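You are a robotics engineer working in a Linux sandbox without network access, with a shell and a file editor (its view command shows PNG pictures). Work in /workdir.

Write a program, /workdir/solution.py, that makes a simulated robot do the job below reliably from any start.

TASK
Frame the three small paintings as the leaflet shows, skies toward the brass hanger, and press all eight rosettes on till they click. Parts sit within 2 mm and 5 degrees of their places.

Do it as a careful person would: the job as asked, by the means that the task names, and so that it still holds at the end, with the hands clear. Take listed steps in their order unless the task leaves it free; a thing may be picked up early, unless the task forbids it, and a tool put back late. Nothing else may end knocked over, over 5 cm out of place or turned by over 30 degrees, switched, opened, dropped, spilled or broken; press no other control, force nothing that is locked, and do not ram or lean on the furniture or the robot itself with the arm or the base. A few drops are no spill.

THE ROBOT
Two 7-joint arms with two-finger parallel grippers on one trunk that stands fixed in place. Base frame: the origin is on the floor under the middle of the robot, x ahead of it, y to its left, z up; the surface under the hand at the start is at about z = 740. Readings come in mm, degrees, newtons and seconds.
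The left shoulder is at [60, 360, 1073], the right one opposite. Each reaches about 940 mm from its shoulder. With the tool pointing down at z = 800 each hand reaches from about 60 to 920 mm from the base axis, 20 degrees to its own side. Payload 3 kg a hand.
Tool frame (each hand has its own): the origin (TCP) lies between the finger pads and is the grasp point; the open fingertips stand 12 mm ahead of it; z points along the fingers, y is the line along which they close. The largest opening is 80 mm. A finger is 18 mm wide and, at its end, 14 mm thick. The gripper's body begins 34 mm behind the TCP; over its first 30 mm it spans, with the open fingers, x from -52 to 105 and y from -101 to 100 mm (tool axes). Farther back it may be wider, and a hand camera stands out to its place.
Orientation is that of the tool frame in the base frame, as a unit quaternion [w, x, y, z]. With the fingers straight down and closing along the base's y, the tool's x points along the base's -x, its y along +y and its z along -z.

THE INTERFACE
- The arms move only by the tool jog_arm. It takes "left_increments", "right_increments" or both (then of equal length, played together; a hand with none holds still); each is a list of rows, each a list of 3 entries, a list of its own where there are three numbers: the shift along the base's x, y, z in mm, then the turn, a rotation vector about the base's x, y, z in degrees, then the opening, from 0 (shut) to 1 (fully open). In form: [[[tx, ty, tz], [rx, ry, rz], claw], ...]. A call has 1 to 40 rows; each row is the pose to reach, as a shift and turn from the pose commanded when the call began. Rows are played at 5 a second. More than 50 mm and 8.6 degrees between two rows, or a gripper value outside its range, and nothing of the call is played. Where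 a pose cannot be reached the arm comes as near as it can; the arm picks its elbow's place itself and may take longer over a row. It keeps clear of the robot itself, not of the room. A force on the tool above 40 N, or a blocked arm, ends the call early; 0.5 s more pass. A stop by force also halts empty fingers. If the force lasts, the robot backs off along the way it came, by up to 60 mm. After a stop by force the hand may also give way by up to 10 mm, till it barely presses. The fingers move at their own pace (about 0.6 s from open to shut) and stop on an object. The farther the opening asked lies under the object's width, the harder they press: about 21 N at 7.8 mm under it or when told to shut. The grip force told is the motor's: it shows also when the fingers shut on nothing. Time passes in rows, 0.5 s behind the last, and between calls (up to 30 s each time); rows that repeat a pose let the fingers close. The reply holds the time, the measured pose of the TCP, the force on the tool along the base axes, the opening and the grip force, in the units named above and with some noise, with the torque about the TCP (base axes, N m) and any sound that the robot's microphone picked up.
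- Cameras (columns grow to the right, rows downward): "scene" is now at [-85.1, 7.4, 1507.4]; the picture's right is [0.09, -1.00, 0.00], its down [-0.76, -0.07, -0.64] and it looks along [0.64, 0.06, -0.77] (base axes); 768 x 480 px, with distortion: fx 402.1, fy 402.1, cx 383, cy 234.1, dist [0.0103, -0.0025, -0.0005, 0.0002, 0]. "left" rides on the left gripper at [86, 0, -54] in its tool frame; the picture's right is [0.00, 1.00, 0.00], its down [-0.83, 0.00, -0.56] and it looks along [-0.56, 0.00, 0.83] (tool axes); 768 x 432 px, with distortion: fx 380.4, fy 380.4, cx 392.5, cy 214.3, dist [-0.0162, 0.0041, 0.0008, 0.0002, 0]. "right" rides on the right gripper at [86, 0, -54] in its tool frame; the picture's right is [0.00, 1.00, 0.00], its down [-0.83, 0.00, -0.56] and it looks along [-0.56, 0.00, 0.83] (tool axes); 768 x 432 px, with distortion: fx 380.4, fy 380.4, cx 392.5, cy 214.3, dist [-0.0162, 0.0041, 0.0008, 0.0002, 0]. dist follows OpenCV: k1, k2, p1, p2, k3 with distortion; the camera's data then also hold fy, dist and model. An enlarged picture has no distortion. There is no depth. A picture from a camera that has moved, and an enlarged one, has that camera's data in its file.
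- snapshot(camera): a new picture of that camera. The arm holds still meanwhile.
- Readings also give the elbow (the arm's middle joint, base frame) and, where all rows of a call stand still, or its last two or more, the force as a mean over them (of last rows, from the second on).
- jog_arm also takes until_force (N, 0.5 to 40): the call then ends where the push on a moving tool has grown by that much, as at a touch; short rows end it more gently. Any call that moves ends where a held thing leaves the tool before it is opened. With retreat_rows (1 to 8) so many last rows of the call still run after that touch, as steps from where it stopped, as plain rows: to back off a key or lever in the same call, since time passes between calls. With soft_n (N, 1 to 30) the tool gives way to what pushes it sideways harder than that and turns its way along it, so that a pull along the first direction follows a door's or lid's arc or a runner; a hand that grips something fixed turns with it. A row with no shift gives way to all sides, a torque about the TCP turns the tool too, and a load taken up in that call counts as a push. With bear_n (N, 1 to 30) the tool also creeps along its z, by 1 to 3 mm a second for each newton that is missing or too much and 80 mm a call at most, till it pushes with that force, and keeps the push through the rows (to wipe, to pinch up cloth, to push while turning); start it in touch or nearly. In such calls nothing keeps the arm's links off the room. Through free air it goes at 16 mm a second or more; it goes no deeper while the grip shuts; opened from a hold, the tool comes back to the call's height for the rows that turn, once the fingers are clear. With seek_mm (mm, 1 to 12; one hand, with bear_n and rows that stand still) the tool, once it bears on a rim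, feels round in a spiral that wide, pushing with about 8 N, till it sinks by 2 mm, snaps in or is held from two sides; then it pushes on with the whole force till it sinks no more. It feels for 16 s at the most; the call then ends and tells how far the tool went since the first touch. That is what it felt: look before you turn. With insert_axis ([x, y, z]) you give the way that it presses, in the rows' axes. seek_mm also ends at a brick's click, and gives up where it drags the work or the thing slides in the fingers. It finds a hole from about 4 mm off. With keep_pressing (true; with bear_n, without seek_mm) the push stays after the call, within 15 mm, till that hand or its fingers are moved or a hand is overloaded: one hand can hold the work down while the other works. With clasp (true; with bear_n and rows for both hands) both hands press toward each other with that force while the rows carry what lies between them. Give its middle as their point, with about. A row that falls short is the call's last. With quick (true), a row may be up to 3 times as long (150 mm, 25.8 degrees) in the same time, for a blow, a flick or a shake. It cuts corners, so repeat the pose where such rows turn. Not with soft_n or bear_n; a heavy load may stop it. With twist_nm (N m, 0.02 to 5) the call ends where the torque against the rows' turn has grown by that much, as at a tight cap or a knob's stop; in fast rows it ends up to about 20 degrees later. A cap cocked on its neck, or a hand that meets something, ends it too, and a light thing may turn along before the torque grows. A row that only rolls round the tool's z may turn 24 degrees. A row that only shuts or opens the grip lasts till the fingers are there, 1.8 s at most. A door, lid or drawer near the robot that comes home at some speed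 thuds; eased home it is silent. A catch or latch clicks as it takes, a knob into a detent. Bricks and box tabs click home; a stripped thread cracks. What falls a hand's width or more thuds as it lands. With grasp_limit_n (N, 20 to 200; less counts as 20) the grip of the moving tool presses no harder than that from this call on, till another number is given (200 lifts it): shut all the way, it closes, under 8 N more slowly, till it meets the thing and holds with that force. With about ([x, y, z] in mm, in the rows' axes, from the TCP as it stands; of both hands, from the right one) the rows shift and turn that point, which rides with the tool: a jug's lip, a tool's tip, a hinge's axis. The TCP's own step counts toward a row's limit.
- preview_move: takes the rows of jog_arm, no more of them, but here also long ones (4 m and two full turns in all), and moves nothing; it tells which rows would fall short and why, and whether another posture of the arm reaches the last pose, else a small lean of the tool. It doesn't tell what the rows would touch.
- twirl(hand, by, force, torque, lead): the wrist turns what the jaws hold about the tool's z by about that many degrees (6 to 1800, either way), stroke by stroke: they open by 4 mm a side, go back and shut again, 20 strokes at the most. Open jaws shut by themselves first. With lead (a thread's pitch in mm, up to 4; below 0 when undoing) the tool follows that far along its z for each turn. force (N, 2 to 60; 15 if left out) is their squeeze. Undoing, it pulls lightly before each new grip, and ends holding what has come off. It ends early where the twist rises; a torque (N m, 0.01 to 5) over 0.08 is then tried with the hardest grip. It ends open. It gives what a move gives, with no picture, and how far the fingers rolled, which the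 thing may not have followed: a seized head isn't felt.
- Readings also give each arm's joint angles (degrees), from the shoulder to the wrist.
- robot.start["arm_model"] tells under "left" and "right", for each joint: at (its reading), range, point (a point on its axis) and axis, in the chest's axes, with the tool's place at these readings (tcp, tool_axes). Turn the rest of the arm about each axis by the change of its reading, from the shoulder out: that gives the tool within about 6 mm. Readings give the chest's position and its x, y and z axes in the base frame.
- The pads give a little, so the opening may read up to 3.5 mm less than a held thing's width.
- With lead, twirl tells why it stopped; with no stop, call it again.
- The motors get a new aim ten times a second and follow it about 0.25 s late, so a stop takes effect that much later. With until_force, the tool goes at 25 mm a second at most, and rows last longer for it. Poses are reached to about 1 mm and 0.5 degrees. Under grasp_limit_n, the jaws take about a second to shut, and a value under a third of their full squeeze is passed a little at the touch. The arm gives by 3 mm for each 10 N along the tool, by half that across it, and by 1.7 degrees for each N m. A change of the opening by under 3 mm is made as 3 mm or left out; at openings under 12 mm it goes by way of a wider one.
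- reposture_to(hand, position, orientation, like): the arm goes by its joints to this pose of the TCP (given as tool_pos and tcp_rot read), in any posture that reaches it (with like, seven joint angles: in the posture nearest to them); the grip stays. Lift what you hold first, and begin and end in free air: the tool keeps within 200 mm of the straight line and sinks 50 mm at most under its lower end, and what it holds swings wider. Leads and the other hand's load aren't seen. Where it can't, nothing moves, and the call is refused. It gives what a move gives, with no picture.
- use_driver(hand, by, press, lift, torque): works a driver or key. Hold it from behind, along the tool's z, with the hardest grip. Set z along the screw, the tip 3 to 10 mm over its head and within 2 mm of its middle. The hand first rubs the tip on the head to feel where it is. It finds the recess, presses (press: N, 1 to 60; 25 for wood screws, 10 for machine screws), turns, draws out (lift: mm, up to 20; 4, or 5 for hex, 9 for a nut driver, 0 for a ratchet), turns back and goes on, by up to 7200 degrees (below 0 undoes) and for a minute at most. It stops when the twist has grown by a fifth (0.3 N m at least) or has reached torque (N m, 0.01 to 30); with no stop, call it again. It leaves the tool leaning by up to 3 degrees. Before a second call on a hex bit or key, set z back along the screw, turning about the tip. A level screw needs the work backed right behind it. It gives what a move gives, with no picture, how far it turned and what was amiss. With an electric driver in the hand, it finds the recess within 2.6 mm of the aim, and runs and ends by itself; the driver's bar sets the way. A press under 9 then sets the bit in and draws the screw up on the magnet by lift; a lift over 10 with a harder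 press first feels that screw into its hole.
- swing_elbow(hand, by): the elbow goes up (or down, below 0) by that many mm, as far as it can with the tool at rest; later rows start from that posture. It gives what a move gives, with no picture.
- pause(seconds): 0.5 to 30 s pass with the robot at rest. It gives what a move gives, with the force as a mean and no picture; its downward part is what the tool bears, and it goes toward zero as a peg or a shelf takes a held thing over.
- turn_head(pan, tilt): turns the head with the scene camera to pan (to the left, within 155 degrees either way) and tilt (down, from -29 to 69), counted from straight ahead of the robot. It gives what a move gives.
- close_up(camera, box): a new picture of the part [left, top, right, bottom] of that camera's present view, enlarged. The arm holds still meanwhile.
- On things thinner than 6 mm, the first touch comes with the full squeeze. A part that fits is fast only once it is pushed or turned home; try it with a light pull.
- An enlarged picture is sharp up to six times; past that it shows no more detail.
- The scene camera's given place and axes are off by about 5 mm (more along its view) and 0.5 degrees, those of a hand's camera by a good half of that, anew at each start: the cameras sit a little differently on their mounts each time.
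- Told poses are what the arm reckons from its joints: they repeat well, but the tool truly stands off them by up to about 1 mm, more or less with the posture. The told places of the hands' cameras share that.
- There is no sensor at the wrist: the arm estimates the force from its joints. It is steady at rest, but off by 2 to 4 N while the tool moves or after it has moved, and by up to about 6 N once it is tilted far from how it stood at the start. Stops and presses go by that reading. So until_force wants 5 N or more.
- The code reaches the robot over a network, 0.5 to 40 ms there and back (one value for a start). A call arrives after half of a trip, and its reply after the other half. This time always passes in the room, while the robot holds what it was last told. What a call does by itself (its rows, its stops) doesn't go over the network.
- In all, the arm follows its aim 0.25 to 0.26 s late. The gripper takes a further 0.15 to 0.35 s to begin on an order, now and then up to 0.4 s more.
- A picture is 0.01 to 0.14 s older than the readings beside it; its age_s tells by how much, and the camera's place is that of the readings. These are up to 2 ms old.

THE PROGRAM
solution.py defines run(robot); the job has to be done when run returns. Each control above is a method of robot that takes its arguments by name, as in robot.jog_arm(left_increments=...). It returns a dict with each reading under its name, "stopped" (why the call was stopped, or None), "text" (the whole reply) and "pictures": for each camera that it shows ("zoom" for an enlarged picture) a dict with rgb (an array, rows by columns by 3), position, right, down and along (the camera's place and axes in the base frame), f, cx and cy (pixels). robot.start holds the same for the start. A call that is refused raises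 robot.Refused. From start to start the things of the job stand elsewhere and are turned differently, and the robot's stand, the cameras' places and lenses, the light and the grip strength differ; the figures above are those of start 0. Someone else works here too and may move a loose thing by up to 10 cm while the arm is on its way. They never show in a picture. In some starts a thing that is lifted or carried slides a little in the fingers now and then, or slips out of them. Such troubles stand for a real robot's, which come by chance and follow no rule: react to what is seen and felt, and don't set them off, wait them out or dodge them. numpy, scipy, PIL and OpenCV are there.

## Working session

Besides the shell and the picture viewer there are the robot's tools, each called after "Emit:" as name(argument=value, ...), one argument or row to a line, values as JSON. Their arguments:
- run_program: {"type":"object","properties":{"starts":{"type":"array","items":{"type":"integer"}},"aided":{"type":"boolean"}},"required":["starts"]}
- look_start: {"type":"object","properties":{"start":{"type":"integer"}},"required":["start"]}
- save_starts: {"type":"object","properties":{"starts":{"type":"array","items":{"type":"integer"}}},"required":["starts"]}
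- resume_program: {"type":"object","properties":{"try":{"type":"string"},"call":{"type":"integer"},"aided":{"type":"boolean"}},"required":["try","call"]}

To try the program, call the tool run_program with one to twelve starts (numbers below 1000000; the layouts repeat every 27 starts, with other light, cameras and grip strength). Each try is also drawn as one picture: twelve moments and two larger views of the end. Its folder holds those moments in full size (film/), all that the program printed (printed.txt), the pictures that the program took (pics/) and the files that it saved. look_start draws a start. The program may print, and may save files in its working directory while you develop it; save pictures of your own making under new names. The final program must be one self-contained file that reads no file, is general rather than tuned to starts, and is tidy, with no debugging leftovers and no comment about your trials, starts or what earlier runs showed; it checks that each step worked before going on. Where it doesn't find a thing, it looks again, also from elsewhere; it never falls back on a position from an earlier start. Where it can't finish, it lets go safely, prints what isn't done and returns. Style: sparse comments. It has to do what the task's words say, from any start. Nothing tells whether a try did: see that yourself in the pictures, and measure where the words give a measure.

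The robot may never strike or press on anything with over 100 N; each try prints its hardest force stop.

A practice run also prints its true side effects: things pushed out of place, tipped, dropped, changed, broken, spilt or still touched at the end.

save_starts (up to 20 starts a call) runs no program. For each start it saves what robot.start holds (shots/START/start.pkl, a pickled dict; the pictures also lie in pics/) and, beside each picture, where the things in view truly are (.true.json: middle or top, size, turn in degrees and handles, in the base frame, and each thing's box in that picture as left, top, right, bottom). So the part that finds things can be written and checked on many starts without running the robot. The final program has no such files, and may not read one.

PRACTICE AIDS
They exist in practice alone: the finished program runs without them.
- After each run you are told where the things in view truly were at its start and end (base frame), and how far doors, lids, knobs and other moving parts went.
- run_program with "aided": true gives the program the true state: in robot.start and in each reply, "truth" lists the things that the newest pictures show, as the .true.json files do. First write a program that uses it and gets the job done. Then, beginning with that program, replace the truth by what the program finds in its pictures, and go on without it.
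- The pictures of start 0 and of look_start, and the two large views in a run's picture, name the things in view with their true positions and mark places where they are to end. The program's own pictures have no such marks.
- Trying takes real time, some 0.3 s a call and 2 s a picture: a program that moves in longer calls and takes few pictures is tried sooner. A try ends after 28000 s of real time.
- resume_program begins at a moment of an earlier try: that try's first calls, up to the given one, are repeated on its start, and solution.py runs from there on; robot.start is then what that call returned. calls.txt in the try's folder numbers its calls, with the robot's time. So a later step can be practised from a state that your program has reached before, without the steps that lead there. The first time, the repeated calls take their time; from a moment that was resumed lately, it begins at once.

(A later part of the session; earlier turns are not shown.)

```bash
cd /workdir && wc -l src/*.py && cat src/a_geom.py
```

```text
  288 src/a_geom.py
  400 src/b_vision.py
  349 src/c_plan.py
  739 src/d_job.py
  104 src/z_debug.py
 1880 total
"""Assemble the triple picture frame: paintings, long rails, short rails, rosettes.

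Lengths are in mm, angles in degrees, poses are 4x4 matrices in the robot's base frame.
"""
import itertools
import re
from collections import Counter, namedtuple
from contextlib import suppress
from copy import copy
from functools import cached_property, lru_cache

import cv2
import numpy as np
from numpy.linalg import inv, norm
from scipy.ndimage import maximum_filter, maximum_filter1d
from scipy.optimize import least_squares
from scipy.spatial.transform import Rotation

TABLE = 740.0
SIDE = {"left": 1, "right": -1}
SAME = np.eye(4)
DOWN = np.diag([-1.0, 1.0, -1.0, 1.0])

Thing = namedtuple("Thing", "shape pose")


# ---------------------------------------------------------------- poses

def frame(shift=(0, 0, 0), turn=(0, 0, 0)):
    pose = np.eye(4)
    pose[:3, :3] = Rotation.from_rotvec(turn, degrees=True).as_matrix()
    pose[:3, 3] = shift
    return pose


def flat(x=0.0, y=0.0, z=0.0, yaw=0.0):
    c, s = np.cos(np.radians(yaw)), np.sin(np.radians(yaw))
    return np.array([[c, -s, 0, x], [s, c, 0, y], [0, 0, 1, z], [0, 0, 0, 1]])


def raised(pose, by):
    return flat(z=by) @ pose


def apply(pose, points):
    return np.asarray(points) @ pose[:3, :3].T + pose[:3, 3]


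def turn_of(pose):
    return Rotation.from_matrix(pose[:3, :3]).as_rotvec(degrees=True)


def yaw_of(pose):
    return np.degrees(np.arctan2(-pose[0, 1], pose[1, 1]))


def lean_of(pose):
    return np.degrees(np.arccos(np.clip(pose[2, 2], -1, 1)))


def wrap(angle, period=360):
    return (angle + period / 2) % period - period / 2


def gap(a, b):
    """Distance and angle between two poses."""
    return norm(a[:3, 3] - b[:3, 3]), norm(turn_of(inv(a) @ b))


# ---------------------------------------------------------------- shapes

def box(x, y, z):
    """A box from three spans; a single number is a half width."""
    return np.array([(-s, s) if np.isscalar(s) else sorted(s) for s in (x, y, z)], float).T


def corners(solid):
    return np.array(list(itertools.product(*solid.T)))


def patch(x, y, z):
    """A level grid of points over two spans."""
    xs, ys = np.linspace(*box(x, y, 0)[:, :2], 7).T
    return np.stack(np.broadcast_arrays(xs[:, None], ys, z), -1)


def line(a, b):
    a, b = np.array(a, float), np.array(b, float)
    length = norm(b - a)
    count = max(1, round(length / np.clip(length / 12, 1.5, 6)))
    points = a + np.outer((np.arange(count) + 0.5) / count, b - a)
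    return np.hstack([points, np.tile((b - a) / length, (count, 1))])


def ring(x, y, z, radius, count=24, wave=0.0):
    def at(angle):
        r = radius + wave * np.cos(10 * angle)
        return np.c_[x + r * np.cos(angle), y + r * np.sin(angle), np.full(count, z)]
    angle = np.arange(count) * 2 * np.pi / count
    along = at(angle + 0.01) - at(angle - 0.01)
    return np.hstack([at(angle), along / norm(along, axis=1)[:, None]])


def box_edges(solids):
    """Points and directions along the edges of a union of boxes."""
    solids = np.array(solids)
    edges = np.vstack([line(a, b) for solid in solids
                       for a, b in itertools.combinations(corners(solid), 2) if (a != b).sum() == 1])
    edges = np.unique(edges.round(4), axis=0)
    points, along = edges[:, :3], edges[:, 3:]
    filled = 0
    for u, v in itertools.product((-0.05, 0.05), repeat=2):
        probe = (points + 0.01 * along + u * np.roll(along, 1, 1) + v * np.roll(along, 2, 1))[:, None]
        filled = filled + ((probe > solids[:, 0]) & (probe < solids[:, 1])).all(2).any(1)
    return edges[filled % 2 == 1]


def stripes(x0, x1):
    lines = [line((x0, y, 18), (x1, y, 18)) for y in (-9.4, -7.6, 7.6, 9.4)]
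    return lines + [line((x, y - 0.9, 18), (x, y + 0.9, 18)) for x in (x0, x1) for y in (-8.5, 8.5)]


class Shape:
    """Boxes that fill a thing, the edges that show on it, and its upright round posts."""

    def __init__(self, solids, edges=(), posts=()):
        self.solids = np.array(solids).reshape(-1, 2, 3)
        self.edges = np.vstack([np.zeros((0, 6)), *edges])
        self.posts = posts

    def outline(self, eye):
        edges = [self.edges]
        for x, y, radius, z0, z1 in self.posts:
            across = np.array([y - eye[1], eye[0] - x])
            across *= radius / norm(across)
            edges += [line((*foot, z0), (*foot, z1)) for foot in ((x, y) + across, (x, y) - across)]
        return np.vstack(edges)

    def hides(self, points, eye):
        ray = eye - points
        ray = np.where(np.abs(ray) < 1e-6, 1e-6, ray)[:, None]
        a = (self.solids[:, 0] + 0.03 - points[:, None]) / ray
        b = (self.solids[:, 1] - 0.03 - points[:, None]) / ray
        enter, leave = np.minimum(a, b).max(2), np.maximum(a, b).min(2)
        return ((leave > np.maximum(enter, 0)) & (enter < 1)).any(1)


class Kind(Shape):
    """A loose part: x is its length, the fingers close along y, z starts at its foot.

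    bands: its colours along x against the table; tips: fingertip heights over its foot, the
    shallow one first; spots: where along x it can be gripped; period: its symmetry about z.
    """

    def __init__(self, name, size, bands, tips, spots, period, *geometry):
        super().__init__(*geometry)
        self.name, self.size, self.bands = name, np.array(size, float), np.array(bands)
        self.tips, self.spots, self.period = tips, spots, period
        self.bulk = box(size[0] / 2, size[1] / 2, (0, size[2]))
        self.hull = np.vstack([corners(solid) for solid in self.solids])


def make_painting(name, bands):
    solids = [box(41.5, 29, (0, 9))]
    return Kind(name + " painting", (83, 58, 9), bands, (4.2, 1.8), (0, 10, -10, 20, -20, 30, -30),
                360, solids, [box_edges(solids)])


def make_long_rail():
    solids = [box(146.5, 7.5, (0, 6.4)), box(146.5, 12, (6.4, 9))]
    marks = [ring(x, 0, 9, 2.72) for x in (-112.5, -37.5, 37.5, 112.5)]
    for x0, x1 in ((-146.5, -125), (-100, -50), (-25, 25), (50, 100), (125, 146.5)):
        solids.append(box((x0, x1), 12, (9, 18)))
        marks += stripes(max(x0 + 3, -142.8), min(x1 - 3, 142.8))
    spots = (0, 15, -15, 60, -60, 75, -75, 90, -90, 136, -136)
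    return Kind("long rail", (293, 24, 18), [WALNUT], (8.5, 3), spots, 180,
                solids, [box_edges(solids), *marks])


def make_short_rail():
    solids = [box(84, 12, (9, 18))]
    for span in ((-84, -62.5), (-37.5, 37.5), (62.5, 84)):
        solids += [box(span, 12, (6.5, 9)), box(span, 7.7, (0, 6.5))]
    marks = [ring(x, 0, 18, 3.0, 36) for x in (-50, 50)] + stripes(-80.5, 80.5)
    spots = (0, 12, -12, 24, -24, 40, -40, 55, -55, 74, -74)
    return Kind("short rail", (168, 24, 18), [WALNUT], (8.5, 3), spots, 180,
                solids, [box_edges(solids), *marks])


def make_rosette():
    solids = [box(x, y, (0, 8.2)) for x, y in ((9.2, 2), (8.1, 4.7), (6.6, 6.6), (4.7, 8.1), (2, 9.2))]
    solids += [box(5.6, 5.6, (8.2, 10)), box(2.8, 2.8, (10, 12.6))]
    marks = [ring(0, 0, 0, 9.84, 100, 0.4), ring(0, 0, 9.86, 8.58, 80, 0.38), ring(0, 0, 10.6, 4.46, 40),
             ring(0, 0, 0, 2.75, 24)]
    return Kind("rosette", (20, 20, 13.4), [BRASS], (3, 5.5), (0,), 36, solids, marks, [(0, 0, 10, 0.5, 8)])


def make_board():
    solids = [box(62.8, 125, (0, 6))] + [box((42.35 * s, 62.8 * s), 125, (6, 9)) for s in (-1, 1)]
    for span in ((-125, -104.85), (-45.15, -29.85), (29.85, 45.15), (104.85, 125)):
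        solids.append(box(42.35, span, (6, 9)))
    edges = box_edges(solids)
    marks = [edges[edges[:, 2] > 5]] + [ring(x, y, PIN_TOP, 1.25, 8) for x, y in PINS]
    solids += [box((x - 2, x + 2), (y - 2, y + 2), (9, PIN_TOP - 0.5)) for x, y in PINS]
    return Shape(solids, marks, [(x, y, 2.5, 10, PIN_TOP - 2) for x, y in PINS])


def make_cleats():
    solids = [box((62 * s, 82.5 * s), (49 * t, 101 * t), (0, 7.3)) for s in (-1, 1) for t in (-1, 1)]
    solids += [box(36, (124 * s, 144.5 * s), (0, 7.3)) for s in (-1, 1)]
    return Shape(solids + [box((62, 90), 11.5, (0, 7.3))])


def make_fingers(opening):
    solids = []
    for s in (-1, 1):
        inner = opening / 2 + 0.6
        solids += [box(9.5, (s * inner, s * (inner + 14)), (-7, 12)),
                   box(11, (s * (inner + 3), s * (inner + 21)), (-16, -7)),
                   box(12, (s * (inner + 5), s * (inner + 28)), (-34, -16))]
    return Shape(solids)


def on_leaflet(across, up):
    across, up = np.broadcast_arrays(across, up)
    return np.stack([0.5075 * up, across, 3 + 0.8616 * up], -1)


def make_leaflet():
    lines = [((-210, v), (210, v)) for v in (0, 299)] + [((u, 0), (u, 299)) for u in (-210, 210)]
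    lines += [((-201, v), (201, v)) for v in (6.5, 138, 269)]
    lines += [((u, 6.5), (u, 269)) for u in (-201, 100.5, 201)]
    lines += [((u, 138), (u, 269)) for u in (0, -100.5)] + [((-50.5, 6.5), (-50.5, 138))]
    return Shape([], [line(on_leaflet(*a), on_leaflet(*b)) for a, b in lines])


PINS = [(x, y) for y in (112.5, 37.5, -37.5, -112.5) for x in (50, -50)]
PIN_TOP = 34.5

# Colours are log ratios to the table: brightness, red over green, green over blue.
WALNUT, BRASS, PINE = (-0.85, 0.24, 0.06), (-0.5, 0.17, 0.5), (0.0, 0.11, 0.17)
HILL = make_painting("hill", [(-0.3, -0.18, 0.18), (-0.2, -0.18, 0.06), (0.1, -0.15, -0.18)])
FIELD = make_painting("field", [(-0.2, 0.18, 0.53), (-0.15, 0.12, 0.39), (0.15, 0.01, 0.03)])
MOOR = make_painting("moor", [(-0.38, 0.18, -0.22), (-0.2, 0.13, -0.12), (-0.22, 0.05, -0.17)])
PAINTINGS = (HILL, FIELD, MOOR)
LONG_RAIL, SHORT_RAIL, ROSETTE = make_long_rail(), make_short_rail(), make_rosette()
RAILS = (LONG_RAIL, SHORT_RAIL)
BOARD, CLEATS, LEAFLET = make_board(), make_cleats(), make_leaflet()
LEAFLET_CARD = Thing(Shape([box((0, 4), 211, (0, 299))]), frame((0, 0, 3), (0, 30.5, 0)))
LEAFLET_BULK = Shape([box((0.589 * z - 5, 330), 212, (z, z + 6)) for z in range(0, 268, 6)])


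def middle(part):
    return apply(part.pose, (0, 0, part.shape.size[2] / 2))


def heading(part):
    return np.degrees(np.arctan2(part.pose[1, 0], part.pose[0, 0]))


def lowest(part):
    return apply(part.pose, part.shape.hull)[:, 2].min()


def foot_height(part):
    """The height of the highest corner of a part's foot."""
    return apply(part.pose, corners(part.shape.bulk)[::2])[:, 2].max()


def lies_flat(part):
    return foot_height(part) < TABLE + 0.1


def tipping(part):
    """By how much a rosette has tipped over, or a rail about its length."""
    x, y, z = part.pose[2, :3]
    return 0 if part.shape in PAINTINGS else np.degrees(np.arctan2(np.hypot(x * (part.shape is ROSETTE), y), z))


def is_tipped(part):
    return tipping(part) > 15


def same_place(a, b):
    turn = 0 if a.shape is ROSETTE else wrap(heading(a) - heading(b), 180)
    return a.shape is b.shape and norm(middle(a) - middle(b)) < 13 and abs(turn) < 5
```

```bash
cd /workdir && cat src/b_vision.py
```

```text
# ---------------------------------------------------------------- vision

class View:
    """An undistorted picture with its camera; error is the camera's mounting error."""

    def __init__(self, picture, error=SAME):
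        axes = np.array([picture[key] for key in ("right", "down", "along")]).T
        self.told = frame(picture["position"], turn_of(axes))
        self.pose = self.told @ error
        self.lens = np.array([[picture["f"], 0, picture["cx"]], [0, picture["f"], picture["cy"]], [0, 0, 1]])
        rgb = np.asarray(picture["rgb"], np.float32)
        self.size = rgb.shape[1::-1]
        if picture.get("dist") is not None:
            maps = cv2.initUndistortRectifyMap(self.lens, np.array(picture["dist"], float), None,
                                               self.lens, self.size, cv2.CV_32FC1)
            rgb = cv2.remap(rgb, *maps, cv2.INTER_CUBIC, borderMode=cv2.BORDER_REPLICATE)
        self.rgb = rgb.clip(0, 255)

    @property
    def eye(self):
        return self.pose[:3, 3]

    def project(self, points, pose=SAME):
        rays = apply(inv(self.pose) @ pose, points) @ self.lens.T
        return rays[..., :2] / np.maximum(rays[..., 2:], 1)

    def shows(self, pixels, border=4):
        return ((pixels > border) & (pixels < np.subtract(self.size, border + 1))).all(-1)

    def colours(self, points):
        """Log brightness and two log colour ratios at a grid of points."""
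        pixels = self.project(points).astype(np.float32)
        rgb = cv2.remap(cv2.blur(self.rgb, (3, 3)), pixels, None, cv2.INTER_LINEAR)
        r, g, b = np.moveaxis(np.log(rgb + 10), -1, 0)
        return np.stack([(r + g + b) / 3, r - g, g - b], -1), rgb.max(-1) > 0

    @cached_property
    def tones(self):
        return cv2.GaussianBlur(np.log(self.rgb + 25), (0, 0), 0.7)

    @cached_property
    def edge_distance(self):
        """For each of 12 directions, the distance to an edge that runs that way, in quarter pixels."""
        tones = cv2.GaussianBlur(self.tones, (0, 0), 0.7)
        dx, dy = (cv2.Sobel(tones, cv2.CV_32F, *order) / 8 for order in ((1, 0), (0, 1)))
        xx, xy, yy = (dx * dx).sum(2), (dx * dy).sum(2), (dy * dy).sum(2)
        angle, strength = np.arctan2(2 * xy, xx - yy) / 2, np.sqrt(xx + yy)
        strength *= 100 / max(np.median(strength), 0.003)
        dx, dy = ((strength * part(angle)).clip(-30000, 30000).astype(np.int16) for part in (np.cos, np.sin))
        edges = cv2.Canny(dx, dy, 220, 350, L2gradient=True) > 0
        others = (np.uint8(~edges | (np.cos(2 * angle - k * np.pi / 6) < 0.8)) for k in range(12))
        return np.array([np.uint8(4 * cv2.distanceTransform(mask, cv2.DIST_L2, 3).clip(0, 63) + 0.5)
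                         for mask in others])

    def edge_offsets(self, pixels, normals, width):
        """Offset along each normal to the nearest clear edge, and how clear it is."""
        steps = np.arange(-2 * width - 2, 2 * width + 2.1, 0.5)
        spots = pixels[:, None] + steps[:, None] * normals[:, None]
        along = (normals @ [[0, 1], [-1, 0]])[:, None]
        profile = sum(cv2.remap(self.tones, np.float32(spots + k * along), None, cv2.INTER_CUBIC)
                      for k in (-1.5, 0, 1.5)) / 3
        slope, steps = norm(profile[:, 2:] - profile[:, :-2], axis=2), steps[2:-2]
        before, here, after = slope[:, :-2], slope[:, 1:-1], slope[:, 2:]
        merit = (here > before) * (here >= after) * np.minimum(here, 0.1) * np.exp(-0.5 * (steps / width) ** 2)
        pick = np.arange(len(pixels)), merit.argmax(1)
        a, b, c = before[pick], here[pick], after[pick]
        offsets = steps[pick[1]] + 0.25 * np.clip((a - c) / np.minimum(a - 2 * b + c, -1e-6), -1, 1)
        return offsets, (merit[pick] > 0.008) * np.minimum(b / 0.06, 1)


def visible_edges(view, group, pose, blockers):
    """Edge points and directions of a group, in its own frame, that the view can show."""
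    eye = apply(inv(pose), view.eye)
    points, along = [], []
    for shape, place in group:
        edges = shape.outline(apply(inv(place), eye))
        points.append(apply(place, edges[:, :3]))
        along.append(edges[:, 3:] @ place[:3, :3].T)
    points, along = np.vstack(points), np.vstack(along)
    ray = points - eye
    seen = view.shows(view.project(points, pose), 6) & (norm(np.cross(ray, along), axis=1) > 0.2 * norm(ray, axis=1))
    for shape, place in [*group, *((b.shape, inv(pose) @ b.pose) for b in blockers)]:
        seen[seen] = ~shape.hides(apply(inv(place), points[seen]), apply(inv(place), eye))
    return points[seen], along[seen]


def linearise(view, points, along, pose, change):
    """Pixels and normals of edge points, and how a change of pose moves them along the normals."""
    def at(spots, change):
        return view.project(spots, pose @ frame(change[:3], change[3:]))
    pixels = at(points, change)
    normals = (at(points + 0.1 * along, change) - pixels) @ [[0, 1], [-1, 0]]
    normals /= norm(normals, axis=1)[:, None] + 1e-9
    rates = [((at(points, change + 0.01 * axis) - pixels) * normals).sum(1) / 0.01 for axis in np.eye(6)]
    bins = np.round(np.arctan2(normals[:, 1], normals[:, 0]) * 12 / np.pi).astype(int) % 12
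    return pixels, normals, np.array(rates).T, bins


def search(view, points, along, pose, spread, count=2000):
    """The change of pose within the spread that lays the most edge points on edges."""
    random = np.random.default_rng(0)
    keep = random.permutation(len(points))[:260]
    points = points[keep]
    _, _, rates, bins = linearise(view, points, along[keep], pose, np.zeros(6))
    stiffness = (rates * spread).T @ (rates * spread) / len(points)
    tolerance = 2.0
    while np.sqrt(1 + 2 * np.linalg.eigvalsh(stiffness) / tolerance ** 2).prod() > count / 8:
        tolerance *= 1.2
    camera = view.lens @ (inv(view.pose) @ pose)[:3]
    tries = random.uniform(-1, 1, (count, 6))
    for tolerance in np.geomspace(1.5 * tolerance, 2, 3 + int(2 * np.log2(tolerance / 2))):
        changes = tries * spread
        rays = np.float32(camera[:, :3] @ Rotation.from_rotvec(changes[:, 3:], degrees=True).as_matrix())
        rays = rays @ np.float32(points.T) + np.float32(changes[:, :3] @ camera[:, :3].T + camera[:, 3])[..., None]
        u, v = (np.int32(rays[:, k] / rays[:, 2] + 0.5).clip(0, view.size[k] - 1) for k in (0, 1))
        merit = np.maximum(0, 1 - view.edge_distance[bins, v, u] / (4 * tolerance)).mean(1)
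        best = tries[np.argsort(0.01 * (tries ** 2).sum(1) - merit)[:count // 12]]
        scatter = np.linalg.cholesky(inv(stiffness / (0.2 * tolerance) ** 2 + 16 * np.eye(6)))
        tries = np.repeat(best, 8, 0)
        tries = np.vstack([best, (tries + random.normal(size=tries.shape) @ scatter.T).clip(-1, 1)])
    return best[0] * spread


def locate(view, group, pose, spread, blockers=()):
    """Fit a group of shapes to the picture, within a spread of shifts and turns about a pose.

    Returns the pose and the share of the group's edges that the picture bears out.
    """
    spread = np.array(spread, float)
    points, along = visible_edges(view, group, pose, blockers)
    if len(points) < 15:
        return pose, 0.0
    change = search(view, points, along, pose, spread)
    points, along = visible_edges(view, group, pose @ frame(change[:3], change[3:]), blockers)
    if len(points) < 15:
        return pose, 0.0
    for width in (3, 2, 2, 1.5, 1.2, 1.2):
        pixels, normals, rates, bins = linearise(view, points, along, pose, change)
        offsets, clearness = view.edge_offsets(pixels, normals, width)
        step = np.zeros(6)
        for _ in range(4):
            weights = clearness / (1 + ((offsets - rates @ step) / (0.5 * width)) ** 2) * min(1, 150 / len(points))
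            step = np.linalg.solve(rates.T * weights @ rates + np.diag(1 / spread ** 2),
                                   rates.T * weights @ offsets - change / spread ** 2)
        change = change + step
    u, v = np.clip(pixels + 0.5, 0, np.subtract(view.size, 1)).astype(int).T
    return pose @ frame(change[:3], change[3:]), np.mean(view.edge_distance[bins, v, u] < 6)


def locate_one(view, thing, spread, blockers=(), pivot=(0, 0, 0)):
    """locate() for a single thing, whose turns go about a pivot in its own frame."""
    pivot = frame(pivot)
    pose, support = locate(view, [Thing(thing.shape, inv(pivot))], thing.pose @ pivot, spread, blockers)
    return pose @ inv(pivot), support


def locate_fallen(view, part, blockers):
    """Fits of a part about its middle, one for each way in which it may have come to rest."""
    kind, pivot = part.shape, (0, 0, part.shape.size[2] / 2)
    if kind is ROSETTE:
        spread = (12, 12, 12, 14, 18, 19)
        rests = [SAME] + [flat(yaw=yaw) @ frame(turn=(lean, 0, 0))
                          for lean in (30, 87, 145) for yaw in range(0, 360, 40)]
    elif kind in RAILS:
        spread = (20, 12, 12, 16, 6, 6)
        rests = [frame(turn=(0, slope, 0)) @ frame(turn=(roll, 0, 0))
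                 for slope in (0, 8, -8) for roll in (0, 57, -57, 90, -90, 180)]
    else:
        spread = (13, 13, 8, 9, 9, 12)
        rests = [frame(turn=(x, y, 0)) for x in (0, 18, -18) for y in (0, 15, -15)]
    start = flat(*middle(part), heading(part))
    return [locate_one(view, Thing(kind, start @ rest @ inv(frame(pivot))), spread, blockers, pivot)
            for rest in rests]


def share_shown(view, part, blockers):
    shown, whole = (len(visible_edges(view, [part], SAME, them)[0]) for them in (blockers, ()))
    return shown / max(whole, 1)


def candidates(view, blockers, starts, plausible):
    """The best few distinct fits about some guesses. Support counts less where much is hidden."""
    fits = [(support, Thing(start.shape, pose)) for start in starts
            for pose, support in locate_fallen(view, start, blockers) if support > 0.45]
    fits = [(support * share_shown(view, part, blockers) ** 0.5, part) for support, part in fits if plausible(part)]
    best = []
    for support, part in sorted(fits, key=lambda fit: -fit[0]):
        if support > 0.45 and all(norm(middle(part) - middle(other)) > 4 or lean_of(inv(other.pose) @ part.pose) > 6
                                  for other in best):
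            best.append(part)
    return [settle(part, view.eye) for part in best[:5]]


def borne_out(part, looks):
    """The support for a fit over several (view, blockers) looks, and the part as the clearest one shows it."""
    kind = part.shape
    spread = (4, 4, 4, 5, 5, 19) if kind is ROSETTE else (2, 2, 2, 1.5, 1.5, 1.5)
    poses, supports = zip(*(locate_one(view, part, spread, blockers, (0, 0, kind.size[2] / 2))
                            for view, blockers in looks))
    shares = np.array([share_shown(view, part, blockers) + 1e-6 for view, blockers in looks])
    clearest = np.argmax(supports * shares ** 0.5)
    return (np.average(supports, weights=shares) * shares.max() ** 0.5,
            settle(Thing(kind, poses[clearest]), looks[clearest][0].eye))


def is_brass(view, point):
    _, green, blue = np.log(view.rgb[::8, ::8] + 10).T
    return np.median(view.colours(point + patch(6, 6, 0))[0][..., 2]) > np.median(green - blue) + 0.3


def along_ray(eye, point, z):
    """The shift that takes a point to a height without changing where an eye sees it."""
    return frame((point - eye) * (z - point[2]) / (point[2] - eye[2]))


def level(pose, z=TABLE):
    return flat(pose[0, 3], pose[1, 3], z, yaw_of(pose))


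def settle(part, eye):
    """A measured part, put right on the table where it nearly touches it."""
    if lowest(part) < TABLE + 4:
        part = Thing(part.shape, along_ray(eye, middle(part), middle(part)[2] + TABLE - lowest(part)) @ part.pose)
    if foot_height(part) < TABLE + 4.5:
        part = Thing(part.shape, level(part.pose))
    return part


def relocate(view, part, reach, blockers):
    """Fit a part whose way of lying is known."""
    turn = 19 if part.shape is ROSETTE else 0.4 * reach
    spread = (reach, reach, 0.3, 0.2, 0.2, turn) if lies_flat(part) else (6, 5, 5, 5, 5, turn)
    pose, support = locate_one(view, part, spread, blockers, (0, 0, part.shape.size[2] / 2))
    return Thing(part.shape, pose), support


def sky_first(view, part):
    """A fitted painting, turned round if its colours show the sky at the other end."""
    (front, front_shown), (back, back_shown) = (view.colours(apply(part.pose @ flat(yaw=yaw), patch((18, 36), 22, 9)))
                                                for yaw in (0, 180))
    expected = (part.shape.bands[-1] - part.shape.bands[0])[1:]
    seen = np.median(front - back, (0, 1))[1:]
    backward = np.all(front_shown & back_shown) and seen @ expected < -0.3 * expected @ expected
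    return part._replace(pose=part.pose @ flat(yaw=180 * backward))


def turned_like(seat, part):
    """A rosette's seat takes any turn."""
    return seat @ flat(yaw=yaw_of(inv(seat) @ part.pose)) if part.shape is ROSETTE else seat


def rim_miss(seat, part):
    """By how much the corners of a part's foot are off those of its seat."""
    rim = corners(box(0.38 * part.shape.size[0], part.shape.size[1] / 2, 0))
    return apply(inv(turned_like(seat, part)) @ part.pose, rim) - rim


def calibrate(sightings, board, board_spread, camera_spread):
    """The board's pose and a camera's mounting error that best explain (view, board pose) fits."""
    marks = np.array([(x, y, z) for x, y in PINS for z in (9, 22)])
    spread = np.concatenate([board_spread, camera_spread])

    def unpack(x):
        return board @ flat(x[0], x[1], 0, x[2]), frame(x[3:6], x[6:])

    def misfit(x):
        pose, error = unpack(x)
        misses = [view.project(marks, view.pose @ inv(view.told @ error) @ pose) - view.project(marks, seen)
                  for view, seen in sightings]
        return np.concatenate([np.ravel(misses), x / spread])

    return unpack(least_squares(misfit, np.zeros(9)).x)


class TopView:
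    """The table seen from above, as colours relative to the bare table."""

    CELL = 4.0
    XS, YS = np.arange(252, 1040, CELL), np.arange(-651, 790, CELL)
    HEIGHT = TABLE + 7
    WEIGHTS = np.float32([0.2, 1.3, 0.8])

    def __init__(self, view):
        self.view = view
        grid = np.stack(np.broadcast_arrays(self.XS[:, None], self.YS, self.HEIGHT), -1)
        colours, shown = view.colours(grid)
        colours -= np.median(colours[shown & (np.abs(grid[..., 1]) < 400)], axis=0)
        strange = ~shown | (norm(colours[..., 1:], axis=2) > 0.1)
        self.table = shown & (strange.mean(0) < 0.8) & (strange.mean(1) < 0.8)[:, None]
        colours[~self.table] = 0
        colours[..., 0] -= cv2.medianBlur(np.uint8((colours[..., 0] * 50 + 128).clip(0, 255)), 41) / 50 - 2.56
        self.seen = np.float32(colours * self.table[..., None])
        self.colours = self.seen.copy()

    def silhouette(self, things, margin):
        mask = np.zeros(self.table.shape, np.uint8)
        for shape, pose in things:
            for solid in shape.solids:
                rays = apply(pose, corners(solid + [[-margin], [margin]] * np.array([1, 1, 0]))) - self.view.eye
                spots = self.view.eye + rays * (self.HEIGHT - self.view.eye[2]) / rays[:, 2:]
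                cells = (spots[:, 1::-1] - (self.YS[0], self.XS[0])) / self.CELL
                cv2.fillConvexPoly(mask, cv2.convexHull(np.int32(cells.round())), 1)
        return mask > 0

    def blank(self, things, margin):
        self.colours[self.silhouette(things, margin)] = 0

    def changes(self, before):
        """A copy that shows only what has come since some earlier colours were seen."""
        changed = norm(cv2.blur(self.seen - before, (3, 3)) * self.WEIGHTS, axis=2) > 0.06
        news = copy(self)
        news.colours = self.seen * changed[..., None]
        return news

    def matches(self, size, bands, yaws, count):
        """The poses where a rectangle of colour bands on bare table fits best, with their merit."""
        colours = self.colours * self.WEIGHTS
        energy = (colours ** 2).sum(2)
        reach = int((norm(size[:2]) / 2 + 16) / self.CELL)
        x, y = np.mgrid[-reach:reach + 1, -reach:reach + 1] * self.CELL
        best, best_yaw = np.zeros(energy.shape), np.zeros(energy.shape)
        for yaw in yaws:
            u, v = np.tensordot(flat(yaw=-yaw)[:2, :2], [x, y], 1)
            outside = np.maximum(np.abs(u) - size[0] / 2, np.abs(v) - size[1] / 2)
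            band = np.int32((u / size[0] + 0.5) * len(bands)).clip(0, len(bands) - 1)
            pattern = np.float32(np.array(bands)[band] * self.WEIGHTS * np.clip(1 - outside / 4, 0, 1)[..., None])
            own = (pattern ** 2).sum()
            shared = sum(cv2.filter2D(colours[..., k], -1, pattern[..., k]) for k in range(3))
            there = cv2.filter2D(energy, -1, np.float32(outside < 11))
            merit = shared / np.sqrt(own * np.maximum(there, 0.3 * own))
            best_yaw[merit > best] = yaw
            best = np.maximum(best, merit)
        peaks = np.argwhere((best == maximum_filter(best, 5)) & (best > 0.4))
        peaks = sorted(peaks, key=lambda cell: -best[tuple(cell)])[:count]
        return [(flat(self.XS[i], self.YS[j], TABLE, best_yaw[i, j]), best[i, j]) for i, j in peaks]

    def hints(self, kind, count):
        step = 36 if kind is ROSETTE else round(1100 / kind.size[0])
        return self.matches(kind.size, kind.bands, range(0, kind.period, step), count)


def footprint(thing, margin=0.0):
    spots = apply(thing.pose, corners(thing.shape.bulk + [[-margin], [margin]]))
    return cv2.convexHull(np.float32(spots[:, :2]))


def overlap(a, b, margin):
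    return cv2.intersectConvexConvex(footprint(a, margin), footprint(b))[0] > 0


def find_parts(top, wanted):
    """The loose parts that a top view shows clearly; wanted tells how many there are of each kind."""
    parts = []
    for kind in (LONG_RAIL, SHORT_RAIL, HILL, MOOR, FIELD, ROSETTE):
        found = []
        for pose, merit in top.hints(kind, 30) if wanted[kind] else ():
            if len(found) == wanted[kind] or any(overlap(Thing(kind, pose), other, -4) for other in parts + found):
                continue
            if kind is not ROSETTE and merit > 0.5:
                pose, merit = locate_one(top.view, Thing(kind, pose), (14, 8, 0.3, 0.1, 0.1, 1100 / kind.size[0]))
            if merit > 0.7:
                found.append(Thing(kind, level(pose)))
        top.blank([Thing(Shape(kind.bulk), part.pose) for part in found], 3)
        parts += found
    return parts


def read_leaflet(view, leaflet):
    """The paintings from left to right, as the leaflet's view from above shows them."""
    across, up = np.meshgrid(np.linspace(-8, 8, 9), np.linspace(47, 60, 9))
    grounds = [view.colours(apply(leaflet, on_leaflet(middle + across, up)))[0].mean((0, 1))
               for middle in (-91, -126.3, -161.6)]
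    return max(itertools.permutations(PAINTINGS),
               key=lambda order: sum(kind.bands[0, 1:] @ seen[1:] for kind, seen in zip(order, grounds)))


def hanger_turn(view, board):
    """The turn that makes the board's x axis point to its brass hanger."""
    tab = patch((70, 82), 7, 4)
    far, near = (view.colours(apply(board @ flat(yaw=yaw), tab))[0][..., 2].mean() for yaw in (0, 180))
    return 180 * (near > far + 0.1)


def stitch(tiles, focal=950):
    """One wide picture from enlarged pictures that share a camera pose."""
    spans = np.array([[(np.array(corner) - (t["cx"], t["cy"])) * focal / t["f"]
                       for corner in ((0, 0), t["rgb"].shape[1::-1])] for t in tiles])
    low, high = spans[:, 0].min(0), spans[:, 1].max(0)
    size = tuple(int(n) for n in high - low)
    total, weight = 0, 1e-6
    for tile, span in zip(tiles, spans):
        warp = np.c_[np.eye(2) * focal / tile["f"], span[0] - low]
        fade = cv2.distanceTransform(np.pad(np.ones(np.subtract(tile["rgb"].shape[:2], 2), np.uint8), 1),
                                     cv2.DIST_L1, 3) ** 3
        fade = cv2.warpAffine(fade, warp, size)[..., None]
        total = total + fade * cv2.warpAffine(np.float32(tile["rgb"]), warp, size, flags=cv2.INTER_CUBIC)
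        weight = weight + fade
    return dict(tiles[0], rgb=total / weight, f=focal, cx=-low[0], cy=-low[1])
```

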